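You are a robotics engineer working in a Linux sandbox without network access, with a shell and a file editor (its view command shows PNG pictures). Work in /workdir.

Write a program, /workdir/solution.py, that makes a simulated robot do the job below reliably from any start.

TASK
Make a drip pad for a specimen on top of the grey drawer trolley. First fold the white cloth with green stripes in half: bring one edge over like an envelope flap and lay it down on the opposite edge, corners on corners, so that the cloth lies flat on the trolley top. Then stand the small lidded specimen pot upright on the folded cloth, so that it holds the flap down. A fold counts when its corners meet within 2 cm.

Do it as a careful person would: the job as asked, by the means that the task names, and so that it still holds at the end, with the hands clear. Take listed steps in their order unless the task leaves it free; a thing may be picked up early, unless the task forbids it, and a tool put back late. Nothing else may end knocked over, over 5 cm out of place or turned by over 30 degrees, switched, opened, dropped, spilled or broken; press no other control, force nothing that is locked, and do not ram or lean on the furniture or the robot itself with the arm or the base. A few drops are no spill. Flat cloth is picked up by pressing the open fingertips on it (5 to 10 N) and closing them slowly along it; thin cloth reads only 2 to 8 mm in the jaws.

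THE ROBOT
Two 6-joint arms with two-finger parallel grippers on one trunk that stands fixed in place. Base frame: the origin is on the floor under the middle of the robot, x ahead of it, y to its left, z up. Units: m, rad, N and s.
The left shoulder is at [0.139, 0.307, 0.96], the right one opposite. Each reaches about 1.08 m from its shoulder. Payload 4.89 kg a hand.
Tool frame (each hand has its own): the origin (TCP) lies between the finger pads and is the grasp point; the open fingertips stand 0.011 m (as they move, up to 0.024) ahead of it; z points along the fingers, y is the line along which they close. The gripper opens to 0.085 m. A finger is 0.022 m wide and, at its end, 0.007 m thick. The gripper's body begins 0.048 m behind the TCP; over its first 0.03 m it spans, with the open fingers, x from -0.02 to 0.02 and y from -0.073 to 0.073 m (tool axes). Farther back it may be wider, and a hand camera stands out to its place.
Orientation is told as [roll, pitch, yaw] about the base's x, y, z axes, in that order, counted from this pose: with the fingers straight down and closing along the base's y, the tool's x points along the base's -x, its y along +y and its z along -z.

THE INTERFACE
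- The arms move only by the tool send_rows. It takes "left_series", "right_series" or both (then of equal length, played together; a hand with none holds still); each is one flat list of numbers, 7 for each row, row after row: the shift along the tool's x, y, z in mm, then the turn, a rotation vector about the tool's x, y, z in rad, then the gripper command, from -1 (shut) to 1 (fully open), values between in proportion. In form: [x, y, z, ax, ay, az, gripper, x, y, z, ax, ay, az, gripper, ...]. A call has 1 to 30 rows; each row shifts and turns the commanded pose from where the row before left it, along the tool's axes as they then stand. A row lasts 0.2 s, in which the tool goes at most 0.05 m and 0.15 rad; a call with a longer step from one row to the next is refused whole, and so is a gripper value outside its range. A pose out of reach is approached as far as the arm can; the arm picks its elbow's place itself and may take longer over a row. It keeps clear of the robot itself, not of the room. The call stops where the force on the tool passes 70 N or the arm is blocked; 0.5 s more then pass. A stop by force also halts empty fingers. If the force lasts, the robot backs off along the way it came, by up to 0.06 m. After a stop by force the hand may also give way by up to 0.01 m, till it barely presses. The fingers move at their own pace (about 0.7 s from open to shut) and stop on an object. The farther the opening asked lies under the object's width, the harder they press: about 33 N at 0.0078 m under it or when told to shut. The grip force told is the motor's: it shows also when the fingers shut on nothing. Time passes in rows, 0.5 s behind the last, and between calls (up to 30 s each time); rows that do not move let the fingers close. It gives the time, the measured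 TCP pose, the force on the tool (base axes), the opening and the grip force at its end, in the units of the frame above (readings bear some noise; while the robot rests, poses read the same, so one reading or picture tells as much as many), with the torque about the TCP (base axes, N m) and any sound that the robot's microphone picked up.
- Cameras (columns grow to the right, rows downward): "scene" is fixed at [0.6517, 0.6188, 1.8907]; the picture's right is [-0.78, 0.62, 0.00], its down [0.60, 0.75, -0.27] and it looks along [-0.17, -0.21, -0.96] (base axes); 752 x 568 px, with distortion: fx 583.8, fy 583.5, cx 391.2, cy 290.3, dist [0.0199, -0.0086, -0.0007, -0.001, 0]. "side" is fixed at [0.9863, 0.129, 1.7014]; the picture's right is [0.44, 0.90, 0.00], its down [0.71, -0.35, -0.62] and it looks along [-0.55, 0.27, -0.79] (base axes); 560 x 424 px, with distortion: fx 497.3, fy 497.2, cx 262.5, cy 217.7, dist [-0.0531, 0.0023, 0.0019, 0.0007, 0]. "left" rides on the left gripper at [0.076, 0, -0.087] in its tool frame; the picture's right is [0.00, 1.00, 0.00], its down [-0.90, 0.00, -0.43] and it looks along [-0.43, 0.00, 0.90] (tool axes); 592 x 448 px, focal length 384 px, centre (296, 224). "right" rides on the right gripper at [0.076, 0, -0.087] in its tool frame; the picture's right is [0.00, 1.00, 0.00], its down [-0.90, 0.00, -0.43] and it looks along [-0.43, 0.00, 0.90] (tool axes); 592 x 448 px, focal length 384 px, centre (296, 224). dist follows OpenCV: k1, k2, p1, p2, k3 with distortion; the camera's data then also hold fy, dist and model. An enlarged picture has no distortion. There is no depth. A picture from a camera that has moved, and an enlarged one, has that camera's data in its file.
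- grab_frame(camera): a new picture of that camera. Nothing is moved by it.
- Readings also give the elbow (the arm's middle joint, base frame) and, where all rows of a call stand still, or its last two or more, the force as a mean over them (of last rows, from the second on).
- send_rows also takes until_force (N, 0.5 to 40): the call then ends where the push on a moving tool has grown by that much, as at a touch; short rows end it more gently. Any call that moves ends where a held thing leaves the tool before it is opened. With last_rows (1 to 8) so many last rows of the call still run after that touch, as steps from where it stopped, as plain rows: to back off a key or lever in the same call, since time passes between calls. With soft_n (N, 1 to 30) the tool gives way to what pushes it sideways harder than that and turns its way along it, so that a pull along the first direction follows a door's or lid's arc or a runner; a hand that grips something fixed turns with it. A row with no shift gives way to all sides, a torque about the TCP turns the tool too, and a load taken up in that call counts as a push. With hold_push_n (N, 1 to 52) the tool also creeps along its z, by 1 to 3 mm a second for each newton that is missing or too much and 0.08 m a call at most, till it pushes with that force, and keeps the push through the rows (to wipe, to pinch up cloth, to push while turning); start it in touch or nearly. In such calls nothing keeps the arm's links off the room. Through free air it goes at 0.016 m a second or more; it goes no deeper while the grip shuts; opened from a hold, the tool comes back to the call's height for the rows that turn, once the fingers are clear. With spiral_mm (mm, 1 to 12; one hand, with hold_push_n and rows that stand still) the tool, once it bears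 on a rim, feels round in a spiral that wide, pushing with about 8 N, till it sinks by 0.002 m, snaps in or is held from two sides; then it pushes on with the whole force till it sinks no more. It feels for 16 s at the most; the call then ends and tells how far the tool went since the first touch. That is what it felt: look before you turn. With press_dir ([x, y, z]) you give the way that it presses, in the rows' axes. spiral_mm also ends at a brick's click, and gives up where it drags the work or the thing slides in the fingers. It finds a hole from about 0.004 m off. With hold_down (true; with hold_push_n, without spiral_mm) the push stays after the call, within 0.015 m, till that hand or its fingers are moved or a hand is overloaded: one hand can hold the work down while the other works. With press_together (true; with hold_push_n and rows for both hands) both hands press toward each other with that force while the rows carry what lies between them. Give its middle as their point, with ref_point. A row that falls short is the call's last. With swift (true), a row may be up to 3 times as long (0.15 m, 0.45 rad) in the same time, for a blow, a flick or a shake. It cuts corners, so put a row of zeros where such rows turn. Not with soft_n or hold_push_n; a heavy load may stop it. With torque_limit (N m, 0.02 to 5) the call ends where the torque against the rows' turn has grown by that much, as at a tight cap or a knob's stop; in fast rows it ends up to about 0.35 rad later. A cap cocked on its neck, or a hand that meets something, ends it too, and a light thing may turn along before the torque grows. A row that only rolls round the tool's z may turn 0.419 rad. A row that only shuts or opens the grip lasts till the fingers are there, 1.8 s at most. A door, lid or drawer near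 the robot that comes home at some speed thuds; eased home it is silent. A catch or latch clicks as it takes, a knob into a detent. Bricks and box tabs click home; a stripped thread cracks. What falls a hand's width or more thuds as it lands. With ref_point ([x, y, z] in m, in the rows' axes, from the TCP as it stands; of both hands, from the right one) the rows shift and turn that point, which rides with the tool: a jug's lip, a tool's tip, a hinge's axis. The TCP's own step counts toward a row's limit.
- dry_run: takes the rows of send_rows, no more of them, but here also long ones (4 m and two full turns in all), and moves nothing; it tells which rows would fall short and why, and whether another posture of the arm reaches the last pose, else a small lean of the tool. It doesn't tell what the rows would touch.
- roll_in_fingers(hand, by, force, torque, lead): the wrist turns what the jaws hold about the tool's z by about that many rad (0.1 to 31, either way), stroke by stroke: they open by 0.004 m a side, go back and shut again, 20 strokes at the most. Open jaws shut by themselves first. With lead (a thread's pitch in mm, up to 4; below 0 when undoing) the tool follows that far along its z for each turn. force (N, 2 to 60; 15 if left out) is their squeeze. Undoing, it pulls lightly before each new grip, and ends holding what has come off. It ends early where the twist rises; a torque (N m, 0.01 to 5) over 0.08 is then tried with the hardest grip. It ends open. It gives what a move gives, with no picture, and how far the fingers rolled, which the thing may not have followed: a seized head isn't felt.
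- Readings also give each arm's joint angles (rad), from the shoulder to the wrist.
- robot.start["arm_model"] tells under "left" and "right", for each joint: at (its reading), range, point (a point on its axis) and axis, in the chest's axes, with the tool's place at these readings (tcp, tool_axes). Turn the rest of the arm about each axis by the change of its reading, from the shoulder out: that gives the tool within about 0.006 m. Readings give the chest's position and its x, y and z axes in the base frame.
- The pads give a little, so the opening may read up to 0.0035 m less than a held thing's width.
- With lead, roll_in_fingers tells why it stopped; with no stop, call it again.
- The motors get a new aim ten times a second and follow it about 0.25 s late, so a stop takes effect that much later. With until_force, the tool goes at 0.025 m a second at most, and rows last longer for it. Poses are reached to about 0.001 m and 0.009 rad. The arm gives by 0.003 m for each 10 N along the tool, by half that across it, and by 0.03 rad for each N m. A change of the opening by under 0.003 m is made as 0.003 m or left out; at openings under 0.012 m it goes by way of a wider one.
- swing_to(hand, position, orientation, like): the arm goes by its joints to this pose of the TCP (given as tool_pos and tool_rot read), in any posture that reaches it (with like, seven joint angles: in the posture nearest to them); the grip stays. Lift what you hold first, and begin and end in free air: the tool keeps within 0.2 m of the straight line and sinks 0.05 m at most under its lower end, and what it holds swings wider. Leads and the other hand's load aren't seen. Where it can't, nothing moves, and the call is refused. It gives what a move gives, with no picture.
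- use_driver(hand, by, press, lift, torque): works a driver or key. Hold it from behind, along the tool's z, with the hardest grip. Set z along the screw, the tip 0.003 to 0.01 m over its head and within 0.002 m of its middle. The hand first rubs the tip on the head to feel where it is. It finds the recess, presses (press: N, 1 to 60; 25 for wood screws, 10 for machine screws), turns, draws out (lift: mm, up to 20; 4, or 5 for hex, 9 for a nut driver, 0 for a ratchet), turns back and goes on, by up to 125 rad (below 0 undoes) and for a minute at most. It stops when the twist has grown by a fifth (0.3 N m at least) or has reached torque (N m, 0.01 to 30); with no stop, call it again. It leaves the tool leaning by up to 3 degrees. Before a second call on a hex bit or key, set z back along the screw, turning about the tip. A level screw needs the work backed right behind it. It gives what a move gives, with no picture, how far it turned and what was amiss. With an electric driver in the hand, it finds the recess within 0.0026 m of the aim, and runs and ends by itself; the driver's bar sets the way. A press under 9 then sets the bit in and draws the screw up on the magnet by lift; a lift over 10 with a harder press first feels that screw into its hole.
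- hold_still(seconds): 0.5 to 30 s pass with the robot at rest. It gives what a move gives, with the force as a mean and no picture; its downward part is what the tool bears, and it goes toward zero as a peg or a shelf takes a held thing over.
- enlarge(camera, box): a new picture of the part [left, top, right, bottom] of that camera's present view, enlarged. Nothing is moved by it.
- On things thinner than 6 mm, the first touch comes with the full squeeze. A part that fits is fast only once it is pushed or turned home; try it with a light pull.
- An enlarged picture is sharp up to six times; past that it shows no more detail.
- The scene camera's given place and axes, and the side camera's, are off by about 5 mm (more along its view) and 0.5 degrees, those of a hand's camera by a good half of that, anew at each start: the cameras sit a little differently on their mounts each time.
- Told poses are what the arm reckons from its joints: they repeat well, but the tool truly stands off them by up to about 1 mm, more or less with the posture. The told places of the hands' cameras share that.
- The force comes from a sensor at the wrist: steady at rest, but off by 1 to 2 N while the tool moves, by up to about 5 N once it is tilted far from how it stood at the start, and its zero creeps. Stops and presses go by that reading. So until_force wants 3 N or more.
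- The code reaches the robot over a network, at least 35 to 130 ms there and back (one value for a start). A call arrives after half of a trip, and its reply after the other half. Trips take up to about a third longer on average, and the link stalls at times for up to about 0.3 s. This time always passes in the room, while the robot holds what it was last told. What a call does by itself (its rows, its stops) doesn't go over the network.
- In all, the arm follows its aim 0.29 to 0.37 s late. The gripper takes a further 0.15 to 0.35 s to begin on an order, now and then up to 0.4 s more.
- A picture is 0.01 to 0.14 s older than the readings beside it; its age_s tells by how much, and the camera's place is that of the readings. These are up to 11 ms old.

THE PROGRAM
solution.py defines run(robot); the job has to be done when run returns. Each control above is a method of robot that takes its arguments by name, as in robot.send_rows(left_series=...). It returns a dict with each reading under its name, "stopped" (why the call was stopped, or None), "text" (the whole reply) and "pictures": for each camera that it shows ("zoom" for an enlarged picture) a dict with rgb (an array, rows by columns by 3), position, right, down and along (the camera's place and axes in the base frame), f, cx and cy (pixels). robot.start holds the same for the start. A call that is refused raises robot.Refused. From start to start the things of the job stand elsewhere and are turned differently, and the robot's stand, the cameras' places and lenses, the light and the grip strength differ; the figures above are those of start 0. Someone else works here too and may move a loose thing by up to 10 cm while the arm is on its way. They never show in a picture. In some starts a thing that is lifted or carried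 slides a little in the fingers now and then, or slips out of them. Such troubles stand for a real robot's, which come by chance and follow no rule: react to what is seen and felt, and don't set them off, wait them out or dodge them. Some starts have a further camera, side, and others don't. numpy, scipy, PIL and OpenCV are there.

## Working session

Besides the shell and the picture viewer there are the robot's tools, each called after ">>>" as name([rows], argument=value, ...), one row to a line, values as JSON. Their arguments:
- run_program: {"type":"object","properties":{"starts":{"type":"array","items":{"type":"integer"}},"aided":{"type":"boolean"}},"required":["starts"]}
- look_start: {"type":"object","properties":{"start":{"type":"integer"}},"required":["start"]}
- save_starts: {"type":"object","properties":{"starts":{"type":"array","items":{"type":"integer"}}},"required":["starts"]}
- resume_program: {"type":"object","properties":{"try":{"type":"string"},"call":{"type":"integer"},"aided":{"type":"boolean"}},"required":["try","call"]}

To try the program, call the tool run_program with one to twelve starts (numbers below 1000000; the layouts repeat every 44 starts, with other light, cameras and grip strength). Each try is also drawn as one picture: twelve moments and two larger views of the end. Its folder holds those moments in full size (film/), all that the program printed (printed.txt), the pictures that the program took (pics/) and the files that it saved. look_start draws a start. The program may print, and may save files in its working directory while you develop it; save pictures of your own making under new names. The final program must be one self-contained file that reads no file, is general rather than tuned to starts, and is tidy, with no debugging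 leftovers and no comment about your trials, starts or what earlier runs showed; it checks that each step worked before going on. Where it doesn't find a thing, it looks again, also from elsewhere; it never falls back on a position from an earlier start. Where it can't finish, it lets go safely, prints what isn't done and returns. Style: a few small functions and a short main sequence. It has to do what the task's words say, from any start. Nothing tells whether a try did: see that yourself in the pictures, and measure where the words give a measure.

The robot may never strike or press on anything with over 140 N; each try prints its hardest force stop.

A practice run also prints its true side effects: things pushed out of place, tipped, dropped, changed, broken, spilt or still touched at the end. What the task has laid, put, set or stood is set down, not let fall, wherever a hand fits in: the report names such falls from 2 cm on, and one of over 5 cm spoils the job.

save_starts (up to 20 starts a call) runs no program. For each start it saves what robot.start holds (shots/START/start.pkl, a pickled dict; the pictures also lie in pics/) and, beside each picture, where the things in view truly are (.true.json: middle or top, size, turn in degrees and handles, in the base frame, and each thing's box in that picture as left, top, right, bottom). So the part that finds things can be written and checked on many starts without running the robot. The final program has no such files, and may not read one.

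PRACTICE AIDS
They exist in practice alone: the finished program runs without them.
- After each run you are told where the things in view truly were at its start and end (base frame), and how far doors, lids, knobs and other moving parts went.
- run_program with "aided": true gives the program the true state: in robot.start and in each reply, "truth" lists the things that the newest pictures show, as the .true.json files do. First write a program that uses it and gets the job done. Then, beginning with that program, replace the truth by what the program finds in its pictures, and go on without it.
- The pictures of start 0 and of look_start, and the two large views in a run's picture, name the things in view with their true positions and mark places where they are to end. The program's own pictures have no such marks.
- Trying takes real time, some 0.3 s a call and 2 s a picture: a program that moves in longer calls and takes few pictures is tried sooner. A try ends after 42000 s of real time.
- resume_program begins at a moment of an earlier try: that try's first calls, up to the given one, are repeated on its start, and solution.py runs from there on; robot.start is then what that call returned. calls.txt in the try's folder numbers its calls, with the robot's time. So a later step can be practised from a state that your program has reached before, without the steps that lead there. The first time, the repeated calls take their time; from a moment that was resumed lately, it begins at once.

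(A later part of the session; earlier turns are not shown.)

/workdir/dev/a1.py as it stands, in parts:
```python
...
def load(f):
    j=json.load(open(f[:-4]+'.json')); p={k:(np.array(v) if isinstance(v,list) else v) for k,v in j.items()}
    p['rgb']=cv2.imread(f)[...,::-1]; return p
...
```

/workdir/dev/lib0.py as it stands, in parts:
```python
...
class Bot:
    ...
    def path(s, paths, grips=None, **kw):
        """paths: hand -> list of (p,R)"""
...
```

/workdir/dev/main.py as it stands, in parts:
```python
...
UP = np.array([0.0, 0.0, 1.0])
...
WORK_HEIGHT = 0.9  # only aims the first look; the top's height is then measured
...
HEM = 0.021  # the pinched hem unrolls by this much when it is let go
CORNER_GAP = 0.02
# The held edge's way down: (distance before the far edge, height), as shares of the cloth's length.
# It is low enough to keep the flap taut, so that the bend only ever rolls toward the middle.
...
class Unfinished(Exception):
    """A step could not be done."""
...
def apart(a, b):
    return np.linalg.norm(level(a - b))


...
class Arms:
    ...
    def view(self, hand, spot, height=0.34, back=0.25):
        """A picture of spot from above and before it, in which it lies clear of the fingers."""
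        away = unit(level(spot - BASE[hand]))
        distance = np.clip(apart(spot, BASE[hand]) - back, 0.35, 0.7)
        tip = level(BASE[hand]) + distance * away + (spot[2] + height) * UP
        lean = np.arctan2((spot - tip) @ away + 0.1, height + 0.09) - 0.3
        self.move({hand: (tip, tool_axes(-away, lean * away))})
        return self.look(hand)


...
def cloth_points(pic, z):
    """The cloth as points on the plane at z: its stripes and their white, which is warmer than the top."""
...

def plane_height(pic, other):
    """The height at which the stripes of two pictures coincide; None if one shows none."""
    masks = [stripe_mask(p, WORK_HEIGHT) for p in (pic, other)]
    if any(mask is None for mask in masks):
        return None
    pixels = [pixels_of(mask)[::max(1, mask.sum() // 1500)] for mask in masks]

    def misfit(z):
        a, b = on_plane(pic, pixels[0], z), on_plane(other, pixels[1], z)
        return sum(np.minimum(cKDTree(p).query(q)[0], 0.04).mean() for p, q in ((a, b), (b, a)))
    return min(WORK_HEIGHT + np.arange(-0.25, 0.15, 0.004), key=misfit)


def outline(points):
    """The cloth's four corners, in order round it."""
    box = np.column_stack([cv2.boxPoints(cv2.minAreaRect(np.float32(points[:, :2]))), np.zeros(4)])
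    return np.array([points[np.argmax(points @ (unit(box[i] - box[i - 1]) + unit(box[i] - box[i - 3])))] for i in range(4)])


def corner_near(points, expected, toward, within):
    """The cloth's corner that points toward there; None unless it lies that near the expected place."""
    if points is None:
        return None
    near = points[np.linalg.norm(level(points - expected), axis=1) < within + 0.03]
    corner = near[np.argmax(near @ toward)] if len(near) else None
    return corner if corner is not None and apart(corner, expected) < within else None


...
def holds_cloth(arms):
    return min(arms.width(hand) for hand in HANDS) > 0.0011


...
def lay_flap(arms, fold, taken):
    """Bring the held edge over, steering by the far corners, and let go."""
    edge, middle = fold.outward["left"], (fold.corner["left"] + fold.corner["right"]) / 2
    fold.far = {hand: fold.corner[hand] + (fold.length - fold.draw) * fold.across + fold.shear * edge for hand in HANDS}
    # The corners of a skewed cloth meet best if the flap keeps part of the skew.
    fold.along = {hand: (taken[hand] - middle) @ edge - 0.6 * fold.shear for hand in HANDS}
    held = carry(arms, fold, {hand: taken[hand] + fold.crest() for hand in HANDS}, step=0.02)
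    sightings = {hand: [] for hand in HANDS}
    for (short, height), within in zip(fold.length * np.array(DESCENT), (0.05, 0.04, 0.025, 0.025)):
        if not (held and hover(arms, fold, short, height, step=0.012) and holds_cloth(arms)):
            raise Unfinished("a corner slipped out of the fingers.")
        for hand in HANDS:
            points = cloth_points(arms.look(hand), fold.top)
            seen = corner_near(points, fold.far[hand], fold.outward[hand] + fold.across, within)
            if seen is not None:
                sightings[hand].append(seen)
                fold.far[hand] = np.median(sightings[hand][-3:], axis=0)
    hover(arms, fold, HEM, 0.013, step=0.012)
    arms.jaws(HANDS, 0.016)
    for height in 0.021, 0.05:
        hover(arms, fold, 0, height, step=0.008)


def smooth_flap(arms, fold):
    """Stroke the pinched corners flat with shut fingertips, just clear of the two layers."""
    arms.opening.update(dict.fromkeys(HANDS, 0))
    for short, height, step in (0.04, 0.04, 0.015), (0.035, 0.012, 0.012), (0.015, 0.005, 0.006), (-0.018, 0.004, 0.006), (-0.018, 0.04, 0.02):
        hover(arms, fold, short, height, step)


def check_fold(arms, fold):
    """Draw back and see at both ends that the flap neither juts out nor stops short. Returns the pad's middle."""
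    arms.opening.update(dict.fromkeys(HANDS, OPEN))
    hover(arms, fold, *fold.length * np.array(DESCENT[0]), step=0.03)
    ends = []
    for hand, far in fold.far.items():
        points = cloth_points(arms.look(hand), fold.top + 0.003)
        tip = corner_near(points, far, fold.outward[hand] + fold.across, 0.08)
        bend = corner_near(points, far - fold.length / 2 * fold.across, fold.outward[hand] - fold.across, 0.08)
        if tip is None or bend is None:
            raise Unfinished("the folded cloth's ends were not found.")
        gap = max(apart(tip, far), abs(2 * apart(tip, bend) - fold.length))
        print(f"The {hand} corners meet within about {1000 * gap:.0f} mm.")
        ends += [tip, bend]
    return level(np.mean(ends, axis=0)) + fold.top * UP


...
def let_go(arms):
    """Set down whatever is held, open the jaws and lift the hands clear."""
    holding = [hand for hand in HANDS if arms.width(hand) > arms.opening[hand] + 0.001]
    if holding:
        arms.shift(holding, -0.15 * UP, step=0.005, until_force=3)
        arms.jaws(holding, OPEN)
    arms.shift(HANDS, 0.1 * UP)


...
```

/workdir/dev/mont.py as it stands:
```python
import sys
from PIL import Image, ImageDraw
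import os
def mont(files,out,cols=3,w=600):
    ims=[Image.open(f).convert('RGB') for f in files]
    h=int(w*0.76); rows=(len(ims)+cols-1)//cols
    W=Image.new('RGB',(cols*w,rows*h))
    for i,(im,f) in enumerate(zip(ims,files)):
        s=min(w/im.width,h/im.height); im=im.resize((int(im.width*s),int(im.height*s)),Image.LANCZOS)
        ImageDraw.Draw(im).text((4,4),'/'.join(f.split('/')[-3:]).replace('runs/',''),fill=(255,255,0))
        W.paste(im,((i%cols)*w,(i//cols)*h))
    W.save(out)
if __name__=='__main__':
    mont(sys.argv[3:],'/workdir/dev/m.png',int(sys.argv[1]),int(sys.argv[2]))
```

```bash
cd /workdir && cat dev/a1.py | head -30; ls runs/023_start132/pics runs/023_start88/pics | tr '\n' ' ' | cut -c1-400; grep outline runs/023_start132/log.txt runs/023_start88/log.txt; python3 dev/mont.py 2 592 runs/023_start132/pics/004_left.png runs/023_start132/pics/006_left.png runs/023_start88/pics/004_left.png runs/023_start88/pics/006_left.png
```

```text
import sys,re,glob,json; sys.path.insert(0,'dev')
from main import *
np.set_printoptions(precision=0,suppress=True,linewidth=200)
def load(f):
    j=json.load(open(f[:-4]+'.json')); p={k:(np.array(v) if isinstance(v,list) else v) for k,v in j.items()}
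    p['rgb']=cv2.imread(f)[...,::-1]; return p
if __name__=='__main__':
  for d in sorted(glob.glob('runs/012_*')+glob.glob('runs/011_*')):
    res=[l for l in open(d+'/printed.txt') if l.startswith('RES')]
    if not res or '|276|' in res[0]: continue
    for h,l in zip(HANDS,res):
        fs=sorted(glob.glob(d+f'/pics/*_{h}.png'))
        n=5 if '012' in d else 4
        extra=({'left':3,'right':1} if '012' in d else {'left':4,'right':1})[h]
        use=fs[-extra-n+1:-extra]+fs[-1:]
        out=[]
        for f in use:
            p=load(f); P=cloth_points(p,0.917); o=np.array([0,SIDE[h],0]); a=np.array([1,0,0])
            c=P[np.argmax(P@(o+a))]
            Q=cloth_points(p,0.922); b=Q[np.argmax(Q@(0.5*o-a))]
            out.append(1000*apart(b,c))
        e=re.search(r'end \((.*?)\)',l).group(1)
        print(d[5:],h[0],np.array(out),'end',e, re.search(r'short \S+',l).group(0))
runs/023_start132/pics: 000_left.json 000_left.png 000_right.json 000_right.png 000_scene.json 000_scene.png 000_side.json 000_side.png 001_scene.json 001_scene.png 004_left.json 004_left.png 007_left.json 007_left.png 011_left.json 011_left.png 012_right.json 012_right.png 015_left.json 015_left.png 016_right.json 016_right.png 025_left.json 025_left.png 026_right.json 026_right.png 028_left.json
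runs/023_start132/log.txt:    < outline () = [[0.401 0.462 0.9  ] [0.61  0.262 0.9  ] [0.822 0.477 0.9  ] [0.602 0.685 0.9  ]]
runs/023_start132/log.txt:    < outline () = [[0.394 0.492 0.906] [0.602 0.272 0.906] [0.812 0.483 0.906] [0.595 0.696 0.906]]
runs/023_start88/log.txt:    < outline () = [[0.373 0.478 0.9  ] [0.594 0.268 0.9  ] [0.811 0.481 0.9  ] [0.589 0.693 0.9  ]]
runs/023_start88/log.txt:    < outline () = [[0.383 0.487 0.922] [0.594 0.267 0.922] [0.805 0.48  0.922] [0.586 0.69  0.922]]Traceback (most recent call last):
  File "/workdir/dev/mont.py", line 14, in <module>
    mont(sys.argv[3:],'/workdir/dev/m.png',int(sys.argv[1]),int(sys.argv[2]))
    ~~~~^^^^^^^^^^^^^^^^^^^^^^^^^^^^^^^^^^^^^^^^^^^^^^^^^^^^^^^^^^^^^^^^^^^^^
  File "/workdir/dev/mont.py", line 5, in mont
    ims=[Image.open(f).convert('RGB') for f in files]
         ~~~~~~~~~~^^^
    fp = builtins.open(filename, "rb")
FileNotFoundError: [Errno 2] No such file or directory: 'runs/023_start132/pics/006_left.png'
```

View /workdir/dev/m.png

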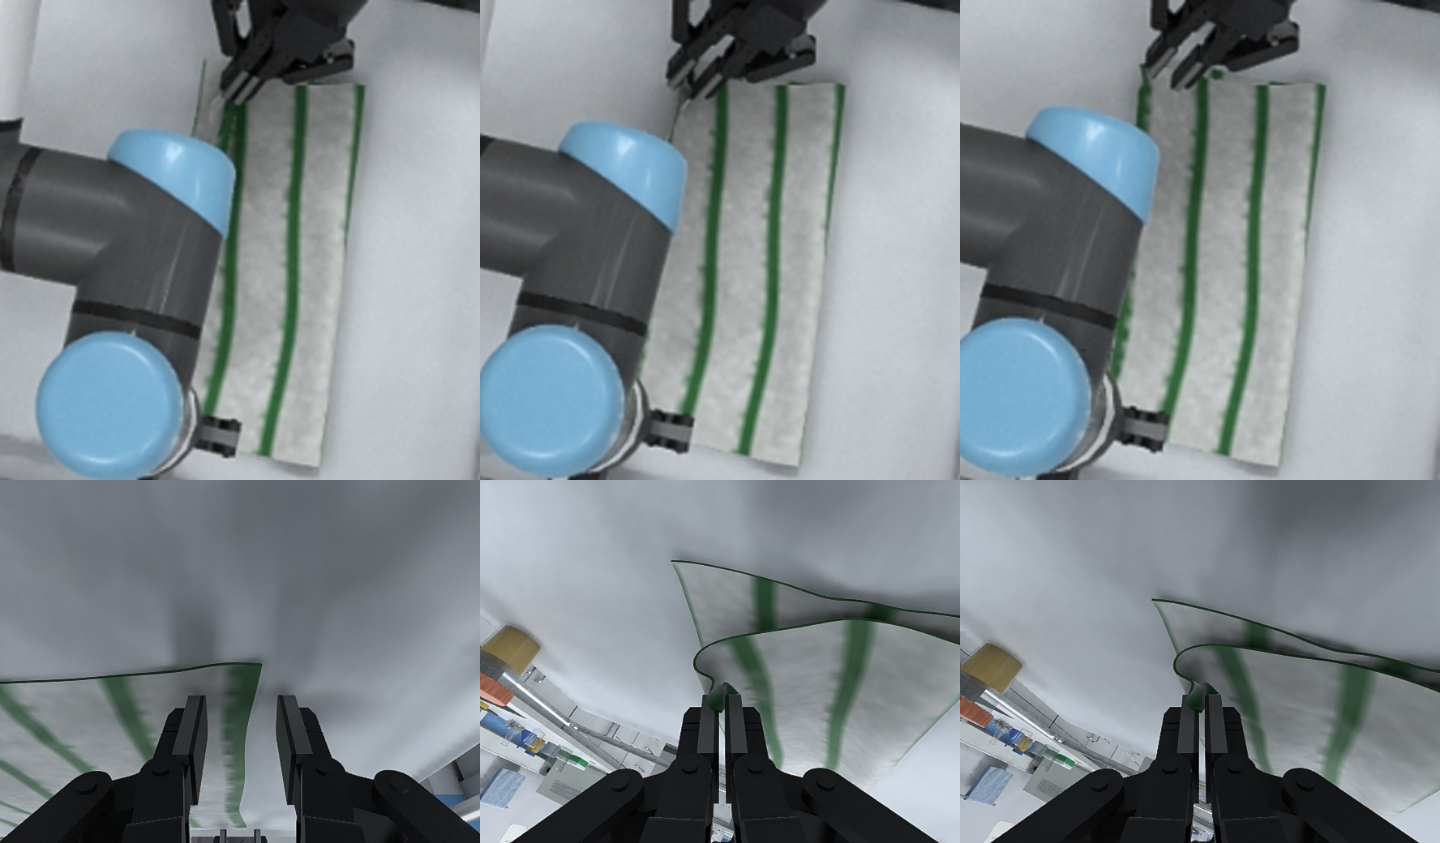

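```bash
cd /workdir && python3 - <<'E'
import sys; sys.path.insert(0,'dev')
from a1 import *
ims=[]
for f in ('runs/023_start132/pics/004_left.png','runs/023_start132/pics/007_left.png'):
    p=load(f); P=cloth_points(p,0.917); im=p['rgb'][...,::-1].copy()
    v=P-p['position']; z=v@p['along']; x=np.int32(np.round(p['cx']+p['f']*(v@p['right'])/z)); y=np.int32(np.round(p['cy']+p['f']*(v@p['down'])/z))
    m=np.zeros(im.shape[:2],np.uint8); m[y.clip(0,447),x.clip(0,591)]=1
    cv2.drawContours(im,cv2.findContours(m,cv2.RETR_LIST,cv2.CHAIN_APPROX_NONE)[0],-1,(0,0,255),1); ims.append(im)
cv2.imwrite('dev/m.png',np.hstack(ims))
E
```

```text
(no output)
```

View /workdir/dev/m.png

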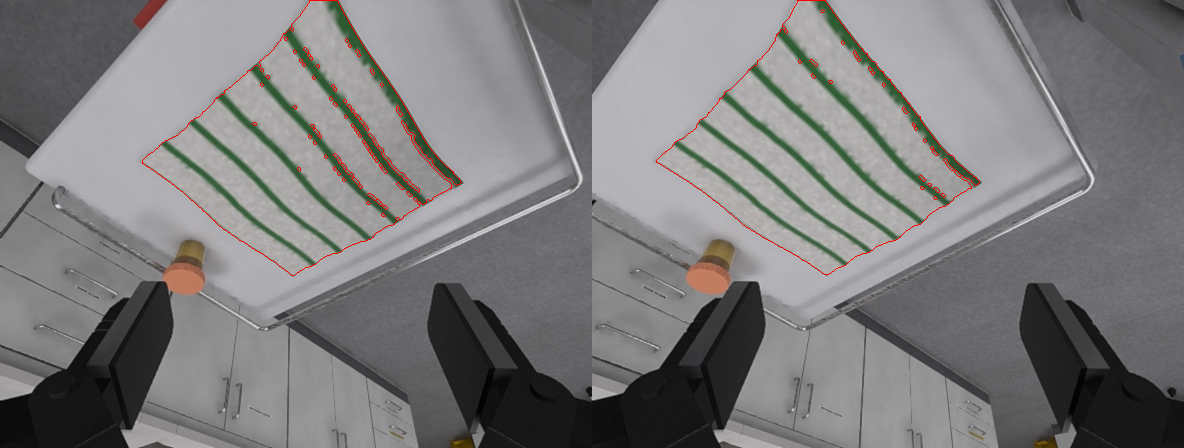

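```bash
cd /workdir && cat > dev/wd.py <<'E'
import sys,re,glob,json,numpy as np
V=lambda s:np.array(s.split(),float)
R=[]
for pat in sys.argv[1:]:
  for d in sorted(glob.glob(f'/workdir/runs/{pat}_*')):
    t=open(d+'/log.txt').read(); s=d.split('/')[-1]
    if '> check_fold' not in t: continue
    c=re.findall(r'< corner_near \(\[(.*?)\].* = \[(.*?)\]',t[t.index('> check_fold'):])
    L=2*np.linalg.norm(V(c[0][0])-V(c[1][0]))
    a=V(c[0][0])-V(c[1][0]); a/=np.linalg.norm(a)
    K=np.array(json.loads(re.findall(r'TRUE cloth (\[\[.*\]\]) top',t)[-1]))
    o=s.ljust(14)+f' L {1000*L:.0f}'
    for n in (0,2):
        tip,bend,far=V(c[n][1]),V(c[n+1][1]),V(c[n][0])
        two=K[np.argsort(np.linalg.norm(K-tip,axis=1))[:2]]
        o+=f' | 2w-L {1000*(2*(tip-bend)@a-L):5.1f} tip-far {1000*(tip-far)@a:5.1f} true|over| {1000*abs((two[0]-two[1])@a):4.1f}'
        R.append((1000*(2*(tip-bend)@a-L),1000*abs((two[0]-two[1])@a)))
    print(o)
R=np.array(R); print((R[:,0]-R[:,1]).mean(),(R[:,0]-R[:,1]).std(),np.corrcoef(R.T)[0,1])
E
python3 dev/wd.py 022 023
```

```text
022_start10    L 296 | 2w-L  -7.5 tip-far   6.0 true|over|  6.0 | 2w-L  -1.3 tip-far  18.2 true|over|  6.2
022_start106   L 298 | 2w-L   6.9 tip-far  17.0 true|over| 10.6 | 2w-L -10.2 tip-far  15.6 true|over|  6.4
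022_start18    L 294 | 2w-L  14.3 tip-far  36.1 true|over|  9.2 | 2w-L -14.2 tip-far  19.8 true|over|  9.2
022_start26    L 296 | 2w-L  -9.5 tip-far  -2.0 true|over|  5.0 | 2w-L   2.4 tip-far  -1.0 true|over|  8.9
022_start44    L 304 | 2w-L  -1.2 tip-far  12.1 true|over|  9.9 | 2w-L -21.0 tip-far  -0.7 true|over|  2.9
022_start62    L 297 | 2w-L  11.6 tip-far  29.1 true|over|  7.8 | 2w-L  -8.4 tip-far  -2.1 true|over|  3.6
022_start68    L 298 | 2w-L  -2.7 tip-far   2.8 true|over|  6.4 | 2w-L -11.3 tip-far  -2.1 true|over|  4.3
022_start86    L 304 | 2w-L -16.9 tip-far   3.5 true|over|  3.6 | 2w-L  -8.4 tip-far   5.7 true|over|  0.7
022_start88    L 307 | 2w-L  19.6 tip-far  23.3 true|over| 18.4 | 2w-L  -4.3 tip-far   9.2 true|over|  1.4
023_start132   L 296 | 2w-L   8.6 tip-far  15.6 true|over| 12.1 | 2w-L  -4.1 tip-far   1.4 true|over|  9.2
023_start18    L 296 | 2w-L   7.3 tip-far  26.2 true|over| 19.9 | 2w-L -14.1 tip-far  -2.1 true|over|  4.3
023_start21    L 292 | 2w-L  -1.6 tip-far   5.9 true|over|  7.0 | 2w-L   6.7 tip-far   6.1 true|over|  1.1
023_start28    L 300 | 2w-L  -3.8 tip-far   2.9 true|over|  1.0 | 2w-L  -5.9 tip-far  -3.0 true|over|  0.2
023_start31    L 288 | 2w-L   8.3 tip-far   7.0 true|over|  5.1 | 2w-L  -5.9 tip-far  -1.0 true|over|  0.2
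023_start33    L 300 | 2w-L  -9.3 tip-far  -1.0 true|over|  2.1 | 2w-L   4.3 tip-far  -1.0 true|over|  6.9
023_start34    L 298 | 2w-L  -5.7 tip-far   2.0 true|over|  2.9 | 2w-L  -9.9 tip-far  -3.0 true|over|  0.6
023_start88    L 307 | 2w-L  15.7 tip-far  24.8 true|over| 19.8 | 2w-L  -8.4 tip-far   7.1 true|over|  2.8
-8.685091537591045 7.399276679505176 0.6524030189921335
```

```bash
cd /workdir && sed -n '1,/> lay_flap/p' runs/023_start31/log.txt | cut -c1-200 | grep -v "grab_frame\|> pinch_spot\|< pinch_spot" | head -60
```

```text
      TRUE cloth [[0.602, 0.11, 0.917], [0.611, -0.192, 0.918], [0.914, -0.19, 0.917], [0.906, 0.112, 0.917]] top 0.918 open 1.0
      TRUE pot [0.76, -0.267, 0.949] tilt 0 
> fold_cloth
  > find_cloth
    < outline () = [[ 0.595  0.102  0.9  ] [ 0.605 -0.2    0.9  ] [ 0.908 -0.199  0.9  ] [ 0.9    0.105  0.9  ]]
    #2 t=2.4  L [0.419 0.329 1.2  ] ln0 F[-1.  0. -0.] w85.1 el1.36
    #3 t=4.1  R [ 0.531 -0.167  1.24 ] ln22 F[ 1. -2. -0.] w85.1 el1.38
    #5 t=5.7  R [ 0.579 -0.255  1.24 ] ln22 F[ 1. -2.  0.] w85.1 el1.38
    < plane_height (<pic>) = 0.9140
    < outline () = [[ 0.604  0.112  0.914] [ 0.61  -0.19   0.914] [ 0.907 -0.187  0.914] [ 0.9    0.113  0.914]]
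  < find_cloth  = ([[ 0.604  0.112  0.914] [ 0.61  -0.19   0.914] [ 0.907 -0.187  0.914] [ 0.9    0.113  0.914]], 1.3145)
  > plan_fold
    #7 dry every row is in reach
  < plan_fold  = corners {l:[0.604 0.112 0.914], r:[ 0.61  -0.19   0.914]} across [ 1.    0.02 -0.  ] len 0.296 shear -0.0039 draw 0.123 cost -0.10 in []
  > pick_up_edge
    > touch_corners
      #8 t=10.0  L [0.604 0.099 1.014] ln0 F[-0.  0.  1.] w30.4 el1.36 R [ 0.611 -0.177  1.014] ln0 F[ 1. -0.  0.] w29.7 el1.37
        < corner_near ([0.604 0.112 0.914], [-1.02  0.98  0.  ], 0.0400) = [0.603 0.112 0.914]
        < corner_near ([ 0.61  -0.19   0.914], [-0.98 -1.02  0.  ], 0.0400) = [ 0.611 -0.192  0.914]
      #11 t=12.1  L [0.61 0.1  0.96] ln0 F[-0.  0.  0.] w30.4 el1.36 R [ 0.618 -0.18   0.96 ] ln1 F[0. 0. 0.] w29.7 el1.36
      #12 t=14.9 until_force=3 L [0.611 0.1   0.916] ln0 F[-1.  0.  2.] w30.4 el1.35 R [ 0.618 -0.18   0.916] ln0 F[ 0. -1.  2.] w30.1 el1.36 STOP stopped in row 11 (left hand): the force on the tool 
              TRUE cloth [[0.603, 0.11, 0.916], [0.611, -0.192, 0.918], [0.914, -0.19, 0.917], [0.906, 0.112, 0.917]] top 0.918 open 1.0
        < corner_near ([0.603 0.112 0.914], [-1.02  0.98  0.  ], 0.0400) = [0.604 0.114 0.917]
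        < corner_near ([ 0.611 -0.192  0.914], [-0.98 -1.02  0.  ], 0.0400) = [ 0.611 -0.192  0.917]
    < touch_corners  = True
    #15 t=17.0 hold_push_n=7 L [0.611 0.1   0.916] ln0 F[-2.  1.  6.] w30.4 el1.35 R [ 0.618 -0.18   0.916] ln0 F[ 0. -1.  6.] w30.1 el1.36
    #16 t=23.8 hold_push_n=7 L [0.611 0.1   0.916] ln0 F[-1.  1.  8.] w1.8 el1.35 R [ 0.618 -0.18   0.916] ln0 F[1. 1. 7.] w2.4 el1.36
    #17 t=25.6  L [0.621 0.101 0.953] ln0 F[-0. -0. -1.] w1.0 el1.35 R [ 0.628 -0.18   0.954] ln0 F[ 0.  1. -0.] w2.4 el1.36
    #18 t=27.0  L [0.611 0.1   0.923] ln0 F[-0. -0.  0.] w1.0 el1.35 R [ 0.618 -0.179  0.923] ln0 F[-1. -0.  1.] w2.4 el1.36
    #19 t=29.0  L [0.611 0.099 0.923] ln0 F[-0. -1.  0.] w30.4 el1.35 R [ 0.618 -0.179  0.923] ln0 F[-0.  0.  1.] w30.4 el1.36
    #20 t=30.6  L [0.611 0.099 1.023] ln0 F[-1.  0.  0.] w30.4 el1.36 R [ 0.618 -0.179  1.023] ln0 F[ 0. -1.  1.] w30.4 el1.37
  < pick_up_edge  = None
  #21 t=34.0  L [0.421 0.331 1.217] ln0 F[-1. -0.  0.] w85.1 el1.36 R [ 0.418 -0.33   1.214] ln1 F[-0. -0.  0.] w85.1 el1.36
  > find_cloth
          TRUE cloth [[0.593, 0.107, 0.922], [0.608, -0.192, 0.917], [0.903, -0.19, 0.917], [0.894, 0.113, 0.917]] top 0.924 open 1.0
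    < outline () = [[ 0.59   0.103  0.9  ] [ 0.602 -0.199  0.9  ] [ 0.897 -0.198  0.9  ] [ 0.887  0.106  0.9  ]]
    #23 t=35.4  L [0.42  0.331 1.2  ] ln0 F[-1.  0.  0.] w85.1 el1.36
    #24 t=37.2  R [ 0.524 -0.167  1.239] ln22 F[ 1. -2. -0.] w85.1 el1.38
    #26 t=38.7  R [ 0.572 -0.255  1.24 ] ln22 F[ 1. -3.  1.] w85.1 el1.38
    < plane_height (<pic>) = 0.9140
    < outline () = [[ 0.598  0.107  0.914] [ 0.609 -0.19   0.914] [ 0.897 -0.187  0.914] [ 0.888  0.113  0.914]]
  < find_cloth  = ([[ 0.598  0.107  0.914] [ 0.609 -0.19   0.914] [ 0.897 -0.187  0.914] [ 0.888  0.113  0.914]], 1.3142)
  > plan_fold
    #28 dry every row is in reach
  < plan_fold  = corners {l:[0.598 0.107 0.914], r:[ 0.609 -0.19   0.914]} across [0.999 0.035 0.   ] len 0.289 shear -0.0058 draw 0.121 cost -0.10 in []
  > pick_up_edge
    > touch_corners
      #29 t=43.0  L [0.598 0.093 1.014] ln0 F[-1.  0.  1.] w30.4 el1.36 R [ 0.608 -0.177  1.014] ln0 F[-0.  0. -1.] w30.4 el1.37
        < corner_near ([0.598 0.107 0.914], [-1.034  0.965  0.   ], 0.0400) = [0.593 0.108 0.914]
        < corner_near ([ 0.609 -0.19   0.914], [-0.965 -1.034 -0.   ], 0.0400) = [ 0.608 -0.191  0.914]
      #32 t=45.0  L [0.601 0.097 0.96 ] ln0 F[-1.  0.  0.] w30.4 el1.36 R [ 0.614 -0.179  0.958] ln0 F[-0. -0.  1.] w30.4 el1.37
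      #33 t=47.9 until_force=3 L [0.601 0.097 0.916] ln0 F[-0.  0.  2.] w30.4 el1.35 R [ 0.615 -0.179  0.916] ln0 F[ 0. -1.  1.] w30.4 el1.36 STOP stopped in row 11 (right hand): the force on the tool
              TRUE cloth [[0.594, 0.108, 0.922], [0.608, -0.192, 0.916], [0.903, -0.19, 0.917], [0.894, 0.113, 0.917]] top 0.924 open 1.0
        < corner_near ([0.593 0.108 0.914], [-1.034  0.965  0.   ], 0.0400) = [0.595 0.109 0.917]
        < corner_near ([ 0.608 -0.191  0.914], [-0.965 -1.034 -0.   ], 0.0400) = [ 0.609 -0.193  0.917]
    < touch_corners  = True
    #36 t=49.9 hold_push_n=7 L [0.601 0.097 0.916] ln0 F[-1.  0.  6.] w30.4 el1.35 R [ 0.615 -0.179  0.915] ln1 F[-1. -1.  6.] w30.4 el1.36
    #37 t=56.7 hold_push_n=7 L [0.601 0.097 0.917] ln0 F[-1. -0.  7.] w1.8 el1.35 R [ 0.615 -0.178  0.916] ln0 F[-0. -1.  7.] w2.8 el1.36
    #38 t=58.5  L [0.611 0.097 0.953] ln0 F[-1. -0.  0.] w1.8 el1.36 R [ 0.624 -0.178  0.953] ln0 F[1. 0. 0.] w2.4 el1.36
  < pick_up_edge  = {l:[0.601 0.097 0.917], r:[ 0.615 -0.178  0.917]}
```

```bash
cd /workdir && python3 - <<'E'
import re,glob,collections
E=collections.Counter();H=collections.Counter()
for f in glob.glob('runs/0*/log.txt'):
    t=open(f).read()
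    for m in re.finditer(r'> smooth_flap(.*?)< smooth_flap',t,re.S):
        for l in m.group(1).split('\n')[2:]: E.update(re.findall(r' w(\S+) el',l))
    for m in re.finditer(r'> lay_flap(.*?)< lay_flap',t,re.S):
        H.update(w for w in re.findall(r' w(\S+) el',m.group(1)) if float(w)<10)
print(sorted(E.items())); print(sorted(H.items()))
E
```

```text
[('0.0', 264)]
[('0.0', 100), ('0.8', 5), ('1.2', 14), ('1.4', 5), ('1.5', 14), ('1.6', 29), ('1.7', 6), ('1.8', 6), ('1.9', 55), ('2.0', 92), ('2.1', 32), ('2.2', 23), ('2.3', 133), ('2.4', 180), ('2.5', 118), ('2.6', 12), ('2.7', 5), ('2.8', 19), ('2.9', 45), ('3.2', 6), ('5.3', 6), ('7.1', 5)]
```

```bash
cd /workdir && python3 - <<'E'
import re,glob,collections
for f in sorted(glob.glob('runs/0*/log.txt')):
    t=open(f).read()
    for m in re.finditer(r'> lay_flap(.*?)< lay_flap',t,re.S):
        w=re.findall(r' w(\S+) el',m.group(1))
        if any(0<float(x)<1.3 for x in w) or '0.0' in w[:12]: print(f,w[:14])
    if t.count('> pick_up_edge')>1: print(f,'pinches',t.count('> pick_up_edge'),[re.findall(r' w(\S+) el',x)[2:6] for x in re.findall(r'< touch_corners  = True(.*?)< pick_up_edge',t,re.S)])
E
```

```text
runs/011_start1/log.txt ['0.8', '2.5', '0.8', '2.5', '0.8', '2.5', '0.8', '2.5', '0.8', '2.5', '40.9', '40.5', '40.9', '40.5']
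runs/011_start3/log.txt pinches 5 []
runs/011_start8/log.txt ['1.2', '7.1', '1.2', '7.1', '1.2', '7.1', '1.2', '7.1', '1.2', '7.1', '40.5', '40.5', '40.5', '40.5']
runs/011_start8/log.txt pinches 2 []
runs/011_start9/log.txt pinches 2 []
runs/014_start47/log.txt pinches 5 []
runs/016_start17/log.txt ['1.5', '1.5', '1.5', '1.5', '1.5', '1.5', '1.2', '1.5', '1.2', '1.5', '1.2', '1.5', '16.3', '15.6']
runs/016_start18/log.txt pinches 3 [['1.1', '2.5', '1.1', '2.5'], ['0.0', '2.9', '0.0', '2.9'], ['3.2', '2.9', '3.2', '2.9']]
runs/018_start0/log.txt ['2.8', '1.2', '2.8', '1.2', '2.8', '1.2', '2.8', '1.2', '2.8', '1.2', '2.8', '1.2', '15.6', '16.4']
runs/018_start44/log.txt pinches 5 []
runs/022_start21/log.txt pinches 5 []
runs/023_start31/log.txt pinches 2 [['1.8', '2.4', '1.0', '2.4'], ['1.8', '2.8', '1.8', '2.4']]
```

```bash
cd /workdir && cat > dev/h1.py <<'E'
import sys; sys.path.insert(0,'dev')
from a1 import *
def ph2(pic,other):
    a,b=(outline(cloth_points(p,WORK_HEIGHT)) for p in (pic,other))
    step=other["position"]-pic["position"]
    sh=(b[cKDTree(b).query(a)[1]]-a)@step/(step@step)
    H=pic["position"][2]
    return H-(H-WORK_HEIGHT)/(1-np.median(sh)), 1000*(H-(H-WORK_HEIGHT)/(1-sh)-0.917)
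for d in sorted(glob.glob(f'runs/{sys.argv[1]}_*')):
    fs=[f for f in sorted(glob.glob(d+'/pics/*.png')) if ('left' in f or 'right' in f) and '/000_' not in f][:2]
    a,b=map(load,fs); z,each=ph2(a,b)
    print(d,'corners %.0f'%(1000*(z-0.917)),each)
E
python3 dev/h1.py 023
```

```text
runs/023_start132 corners -6 [-9. -6. -5. -4.]
runs/023_start18 corners -1 [-1. -4.  2. -0.]
runs/023_start21 corners -3 [-1.  1. -9. -4.]
runs/023_start28 corners 5 [2. 5. 5. 6.]
runs/023_start31 corners -5 [ 4. -5. -4. -7.]
runs/023_start33 corners 2 [-1.  4.  1.  5.]
runs/023_start34 corners 1 [-6.  2. -0.  8.]
runs/023_start88 corners 3 [3. 3. 4. 3.]
```

```bash
cd /workdir && cp dev/main.py dev/main_v2.py && python3 - <<'E'
s=open('dev/main.py').read()
def rep(a,b):
    global s
    assert s.count(a)==1,(s.count(a),a)
    s=s.replace(a,b)
i,j=s.index("def plane_height"),s.index("def outline")
s=s[:i]+s[j:]
rep("def corner_near(", '''def plane_height(pic, other):
    """The cloth's height, from how its corners shift between two pictures taken side by side; None if they disagree."""
    seen = [cloth_points(view, WORK_HEIGHT) for view in (pic, other)]
    if any(points is None for points in seen):
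        return None
    first, second = map(outline, seen)
    shift = np.median(second[cKDTree(second).query(first)[1]] - first, axis=0)
    step, eye = other["position"] - pic["position"], pic["position"][2]
    share = shift @ step / (step @ step)
    return eye - (eye - WORK_HEIGHT) / (1 - share) if apart(shift, share * step) < 0.006 else None


def corner_near(''')
rep("height + 0.09) - 0.3\n","height + 0.09) - 0.36\n")
rep("- 0.6 * fold.shear","- 0.8 * fold.shear")
rep("keeps part of the skew","keeps most of the skew")
rep("> 0.0011","> 0.0005")
rep("(-0.018, 0.004, 0.006), (-0.018, 0.04, 0.02)","(-0.004, 0.004, 0.006), (-0.004, 0.04, 0.02)")
rep('''CORNER_GAP = 0.02
''','''BEND = 0.008  # the length of cloth that the bend takes up
CORNER_GAP, GAP_DOUBT = 0.02, 0.015  # what is allowed, and how far off its estimate can be
''')
rep('''        gap = max(apart(tip, far), abs(2 * apart(tip, bend) - fold.length))
        print(f"The {hand} corners meet within about {1000 * gap:.0f} mm.")
''','''        gap = abs(2 * (tip - bend) @ fold.across + BEND - fold.length)
        print(f"By the pad's width, the {hand} corners lie about {100 * gap:.1f} cm apart.")
        if gap > CORNER_GAP + GAP_DOUBT:
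            raise Unfinished("the fold's corners do not meet, and the pot is not on it.")
''')
rep('''    if holding:
        arms.shift(holding, -0.15 * UP, step=0.005, until_force=3)
''','''    if holding:
        with contextlib.suppress(Unfinished):
            arms.shift(holding, -0.15 * UP, step=0.005, until_force=3)
''')
open('dev/main.py','w').write(s)
E
cat dev/main.py dev/dbg.py > solution.py; python3 -c "
import sys; sys.path.insert(0,'dev')
from a1 import *
for d in sorted(glob.glob('runs/023_*')):
    fs=[f for f in sorted(glob.glob(d+'/pics/*.png')) if ('left' in f or 'right' in f) and '/000_' not in f][:2]
    print(plane_height(*map(load,fs)))"
```

```text
0.9117646200640102
0.9167258573487389
0.9111657637413064
0.9210908219989616
0.9149571699113807
0.9193351525366358
0.9166536025465841
0.9201718017996687
```

>>> run_program(starts=[88,132,18,62,35,39,41,46,48,50], aided=true)

```text
start 88: the program ran to its end; ended at 82 s after 57 calls; force stops 0; side effects: none; picture: runs/030_start88/film.png
truly, at the start (base frame, m): cleaning cloth middle [0.597, 0.482, 0.916], its own corners [[0.375, 0.476, 0.917], [0.594, 0.269, 0.918], [0.808, 0.485, 0.917], [0.588, 0.693, 0.917]], 100% lying open; sample trolley top top [0.595, 0.482, 0.915], turned -45.0 degrees; urine pot middle [0.753, 0.322, 0.949], turned 45.0 degrees; top sample trolley drawer middle [0.52, 0.407, 0.783], slid to 0.0 (shut 0.0, open 0.355)
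truly, at the end (base frame, m): cleaning cloth middle [0.649, 0.425, 0.918], its own corners [[0.487, 0.364, 0.917], [0.492, 0.366, 0.927], [0.703, 0.58, 0.927], [0.704, 0.577, 0.916]], 52% lying open; sample trolley top top [0.595, 0.482, 0.915], turned -45.0 degrees; urine pot middle [0.648, 0.427, 0.951], turned 45.0 degrees
truly, parts that move: top sample trolley drawer slides from 0 (shut) to 355 (open) mm: 0 at the start, 0 to 0 on the way, 0 at the end
By the pad's width, the left corners lie about 1.1 cm apart.
By the pad's width, the right corners lie about 1.4 cm apart.
The pot stands on the folded cloth.

start 132: the program ran to its end; ended at 96 s after 68 calls; force stops 0; side effects: none; picture: runs/030_start132/film.png
truly, at the start (base frame, m): cleaning cloth middle [0.597, 0.482, 0.916], its own corners [[0.375, 0.476, 0.917], [0.594, 0.269, 0.918], [0.808, 0.485, 0.917], [0.588, 0.693, 0.917]], 100% lying open; sample trolley top top [0.595, 0.482, 0.915], turned -45.0 degrees; urine pot middle [0.753, 0.322, 0.949], turned 45.0 degrees; top sample trolley drawer middle [0.52, 0.407, 0.783], slid to 0.0 (shut 0.0, open 0.355)
truly, at the end (base frame, m): cleaning cloth middle [0.642, 0.427, 0.918], its own corners [[0.479, 0.367, 0.917], [0.485, 0.371, 0.925], [0.693, 0.582, 0.926], [0.695, 0.58, 0.916]], 51% lying open; sample trolley top top [0.595, 0.482, 0.915], turned -45.0 degrees; urine pot middle [0.644, 0.427, 0.951], turned 49.0 degrees
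truly, parts that move: top sample trolley drawer slides from 0 (shut) to 355 (open) mm: 0 at the start, 0 to 0 on the way, 0 at the end; second sample trolley drawer slides from 0 (shut) to 355 (open) mm: 0 at the start, 0 to 0 on the way, 0 at the end
By the pad's width, the left corners lie about 0.4 cm apart.
By the pad's width, the right corners lie about 0.0 cm apart.
The pot stands on the folded cloth.

start 18: the program ran to its end; ended at 107 s after 68 calls; force stops 0; side effects: none; picture: runs/030_start18/film.png
truly, at the start (base frame, m): cleaning cloth middle [0.477, -0.672, 0.916], its own corners [[0.472, -0.45, 0.917], [0.264, -0.67, 0.918], [0.48, -0.883, 0.917], [0.688, -0.663, 0.917]], 100% lying open; sample trolley top top [0.478, -0.671, 0.915], turned -135.0 degrees; urine pot middle [0.317, -0.829, 0.949], turned -45.0 degrees; top sample trolley drawer middle [0.402, -0.596, 0.783], slid to 0.0 (shut 0.0, open 0.355)
truly, at the end (base frame, m): cleaning cloth middle [0.531, -0.624, 0.918], its own corners [[0.365, -0.579, 0.918], [0.369, -0.57, 0.917], [0.59, -0.778, 0.917], [0.593, -0.77, 0.926]], 51% lying open; sample trolley top top [0.478, -0.671, 0.915], turned -135.0 degrees; urine pot middle [0.531, -0.627, 0.951], turned -46.0 degrees
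truly, parts that move: top sample trolley drawer slides from 0 (shut) to 355 (open) mm: 0 at the start, 0 to 0 on the way, 0 at the end
By the pad's width, the left corners lie about 0.9 cm apart.
By the pad's width, the right corners lie about 0.7 cm apart.
The pot stands on the folded cloth.

start 62: the program ran to its end; ended at 94 s after 59 calls; force stops 0; side effects: none; picture: runs/030_start62/film.png
truly, at the start (base frame, m): cleaning cloth middle [0.477, -0.672, 0.916], its own corners [[0.472, -0.45, 0.917], [0.264, -0.67, 0.918], [0.48, -0.883, 0.917], [0.688, -0.663, 0.917]], 100% lying open; sample trolley top top [0.478, -0.671, 0.915], turned -135.0 degrees; urine pot middle [0.317, -0.829, 0.949], turned -45.0 degrees; top sample trolley drawer middle [0.402, -0.596, 0.783], slid to 0.0 (shut 0.0, open 0.355)
truly, at the end (base frame, m): cleaning cloth middle [0.533, -0.624, 0.918], its own corners [[0.367, -0.573, 0.922], [0.372, -0.57, 0.918], [0.592, -0.779, 0.916], [0.592, -0.773, 0.927]], 51% lying open; sample trolley top top [0.478, -0.671, 0.915], turned -135.0 degrees; urine pot middle [0.534, -0.626, 0.951], turned -46.0 degrees
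truly, parts that move: top sample trolley drawer slides from 0 (shut) to 355 (open) mm: 0 at the start, 0 to 0 on the way, 0 at the end; second sample trolley drawer slides from 0 (shut) to 355 (open) mm: 0 at the start, 0 to 0 on the way, 0 at the end
By the pad's width, the left corners lie about 2.1 cm apart.
By the pad's width, the right corners lie about 0.1 cm apart.
The pot stands on the folded cloth.

start 35: the program ran to its end; ended at 87 s after 62 calls; force stops 0; side effects: none; picture: runs/030_start35/film.png
truly, at the start (base frame, m): cleaning cloth middle [0.763, -0.007, 0.916], its own corners [[0.602, 0.146, 0.917], [0.611, -0.156, 0.918], [0.914, -0.154, 0.917], [0.906, 0.148, 0.917]], 100% lying open; sample trolley top top [0.762, -0.006, 0.915], turned -90.0 degrees; urine pot middle [0.76, -0.231, 0.949], turned 0.0 degrees; top sample trolley drawer middle [0.656, -0.006, 0.783], slid to 0.0 (shut 0.0, open 0.355)
truly, at the end (base frame, m): cleaning cloth middle [0.743, -0.007, 0.917], its own corners [[0.82, 0.147, 0.922], [0.82, -0.15, 0.917], [0.818, -0.154, 0.916], [0.808, 0.148, 0.917]], 52% lying open; sample trolley top top [0.762, -0.006, 0.915], turned -90.0 degrees; urine pot middle [0.749, -0.01, 0.951], turned 2.0 degrees
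truly, parts that move: top sample trolley drawer slides from 0 (shut) to 355 (open) mm: 0 at the start, 0 to 0 on the way, 0 at the end
By the pad's width, the left corners lie about 0.7 cm apart.
By the pad's width, the right corners lie about 1.2 cm apart.
The pot stands on the folded cloth.

start 39: the program ran to its end; ended at 102 s after 68 calls; force stops 0; side effects: none; picture: runs/030_start39/film.png
truly, at the start (base frame, m): cleaning cloth middle [0.813, -0.015, 0.916], its own corners [[0.652, 0.138, 0.917], [0.661, -0.164, 0.918], [0.964, -0.162, 0.917], [0.956, 0.14, 0.917]], 100% lying open; sample trolley top top [0.812, -0.014, 0.915], turned -90.0 degrees; urine pot middle [0.81, -0.239, 0.949], turned 0.0 degrees; top sample trolley drawer middle [0.706, -0.014, 0.783], slid to 0.0 (shut 0.0, open 0.355)
truly, at the end (base frame, m): cleaning cloth middle [0.74, -0.011, 0.917], its own corners [[0.8, 0.147, 0.926], [0.822, -0.148, 0.918], [0.823, -0.156, 0.917], [0.802, 0.146, 0.916]], 53% lying open; sample trolley top top [0.812, -0.014, 0.915], turned -90.0 degrees; urine pot middle [0.741, -0.014, 0.951], turned -1.0 degrees
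truly, parts that move: top sample trolley drawer slides from 0 (shut) to 355 (open) mm: 0 at the start, 0 to 0 on the way, 0 at the end; second sample trolley drawer slides from 0 (shut) to 355 (open) mm: 0 at the start, 0 to 0 on the way, 0 at the end
By the pad's width, the left corners lie about 0.9 cm apart.
By the pad's width, the right corners lie about 0.1 cm apart.
The pot stands on the folded cloth.

start 41: the program ran to its end; ended at 82 s after 59 calls; force stops 0; side effects: none; picture: runs/030_start41/film.png
truly, at the start (base frame, m): cleaning cloth middle [0.866, 0.074, 0.916], its own corners [[0.705, 0.227, 0.917], [0.714, -0.075, 0.918], [1.017, -0.073, 0.917], [1.009, 0.229, 0.917]], 100% lying open; sample trolley top top [0.865, 0.075, 0.915], turned -90.0 degrees; urine pot middle [0.863, -0.15, 0.949], turned 0.0 degrees
truly, at the end (base frame, m): cleaning cloth middle [0.794, 0.084, 0.917], its own corners [[0.852, 0.242, 0.926], [0.873, -0.056, 0.918], [0.88, -0.062, 0.917], [0.862, 0.24, 0.917]], 54% lying open; sample trolley top top [0.865, 0.075, 0.915], turned -90.0 degrees; urine pot middle [0.799, 0.084, 0.951], turned 1.0 degrees
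truly, parts that move: top sample trolley drawer slides from 0 (shut) to 355 (open) mm: 0 at the start, 0 to 0 on the way, 0 at the end; second sample trolley drawer slides from 0 (shut) to 355 (open) mm: 0 at the start, 0 to 0 on the way, 0 at the end
By the pad's width, the left corners lie about 0.3 cm apart.
By the pad's width, the right corners lie about 0.8 cm apart.
The pot stands on the folded cloth.

start 46: the program ran to its end; ended at 96 s after 68 calls; force stops 0; side effects: none; picture: runs/030_start46/film.png
truly, at the start (base frame, m): cleaning cloth middle [0.949, -0.026, 0.916], its own corners [[0.788, 0.127, 0.917], [0.797, -0.175, 0.918], [1.1, -0.173, 0.917], [1.092, 0.129, 0.917]], 100% lying open; sample trolley top top [0.948, -0.025, 0.915], turned -90.0 degrees; urine pot middle [0.946, -0.25, 0.949], turned 0.0 degrees
truly, at the end (base frame, m): cleaning cloth middle [0.87, -0.027, 0.917], its own corners [[0.943, 0.129, 0.923], [0.951, -0.168, 0.919], [0.945, -0.176, 0.916], [0.935, 0.127, 0.916]], 52% lying open; sample trolley top top [0.948, -0.025, 0.915], turned -90.0 degrees; urine pot middle [0.875, -0.028, 0.951], turned -1.0 degrees
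truly, parts that move: top sample trolley drawer slides from 0 (shut) to 355 (open) mm: 0 at the start, 0 to 0 on the way, 0 at the end; second sample trolley drawer slides from 0 (shut) to 355 (open) mm: 0 at the start, 0 to 0 on the way, 0 at the end
By the pad's width, the left corners lie about 1.0 cm apart.
By the pad's width, the right corners lie about 0.8 cm apart.
The pot stands on the folded cloth.

start 48: the program ran to its end; ended at 96 s after 66 calls; force stops 0; side effects: none; picture: runs/030_start48/film.png
truly, at the start (base frame, m): cleaning cloth middle [0.948, 0.024, 0.916], its own corners [[0.787, 0.177, 0.917], [0.796, -0.125, 0.918], [1.099, -0.123, 0.917], [1.091, 0.179, 0.917]], 100% lying open; sample trolley top top [0.947, 0.025, 0.915], turned -90.0 degrees; urine pot middle [0.945, -0.2, 0.949], turned 0.0 degrees
truly, at the end (base frame, m): cleaning cloth middle [0.873, 0.023, 0.917], its own corners [[0.947, 0.18, 0.922], [0.955, -0.114, 0.923], [0.947, -0.125, 0.917], [0.937, 0.177, 0.916]], 52% lying open; sample trolley top top [0.947, 0.025, 0.915], turned -90.0 degrees; urine pot middle [0.874, 0.023, 0.951], turned 0.0 degrees
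truly, parts that move: top sample trolley drawer slides from 0 (shut) to 355 (open) mm: 0 at the start, 0 to 0 on the way, 0 at the end; second sample trolley drawer slides from 0 (shut) to 355 (open) mm: 0 at the start, 0 to 0 on the way, 0 at the end
By the pad's width, the left corners lie about 2.0 cm apart.
By the pad's width, the right corners lie about 0.9 cm apart.
The pot stands on the folded cloth.

start 50: the program ran to its end; ended at 83 s after 59 calls; force stops 0; side effects: none; picture: runs/030_start50/film.png
truly, at the start (base frame, m): cleaning cloth middle [0.921, 0.024, 0.916], its own corners [[0.76, 0.177, 0.917], [0.769, -0.125, 0.918], [1.072, -0.123, 0.917], [1.064, 0.179, 0.917]], 100% lying open; sample trolley top top [0.92, 0.025, 0.915], turned -90.0 degrees; urine pot middle [0.918, -0.2, 0.949], turned 0.0 degrees
truly, at the end (base frame, m): cleaning cloth middle [0.847, 0.021, 0.917], its own corners [[0.912, 0.18, 0.926], [0.929, -0.119, 0.923], [0.922, -0.127, 0.917], [0.911, 0.175, 0.916]], 52% lying open; sample trolley top top [0.92, 0.025, 0.915], turned -90.0 degrees; urine pot middle [0.846, 0.023, 0.951], turned 0.0 degrees
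truly, parts that move: top sample trolley drawer slides from 0 (shut) to 355 (open) mm: 0 at the start, 0 to 0 on the way, 0 at the end; second sample trolley drawer slides from 0 (shut) to 355 (open) mm: 0 at the start, 0 to 0 on the way, 0 at the end
By the pad's width, the left corners lie about 0.3 cm apart.
By the pad's width, the right corners lie about 1.5 cm apart.
The pot stands on the folded cloth.
```

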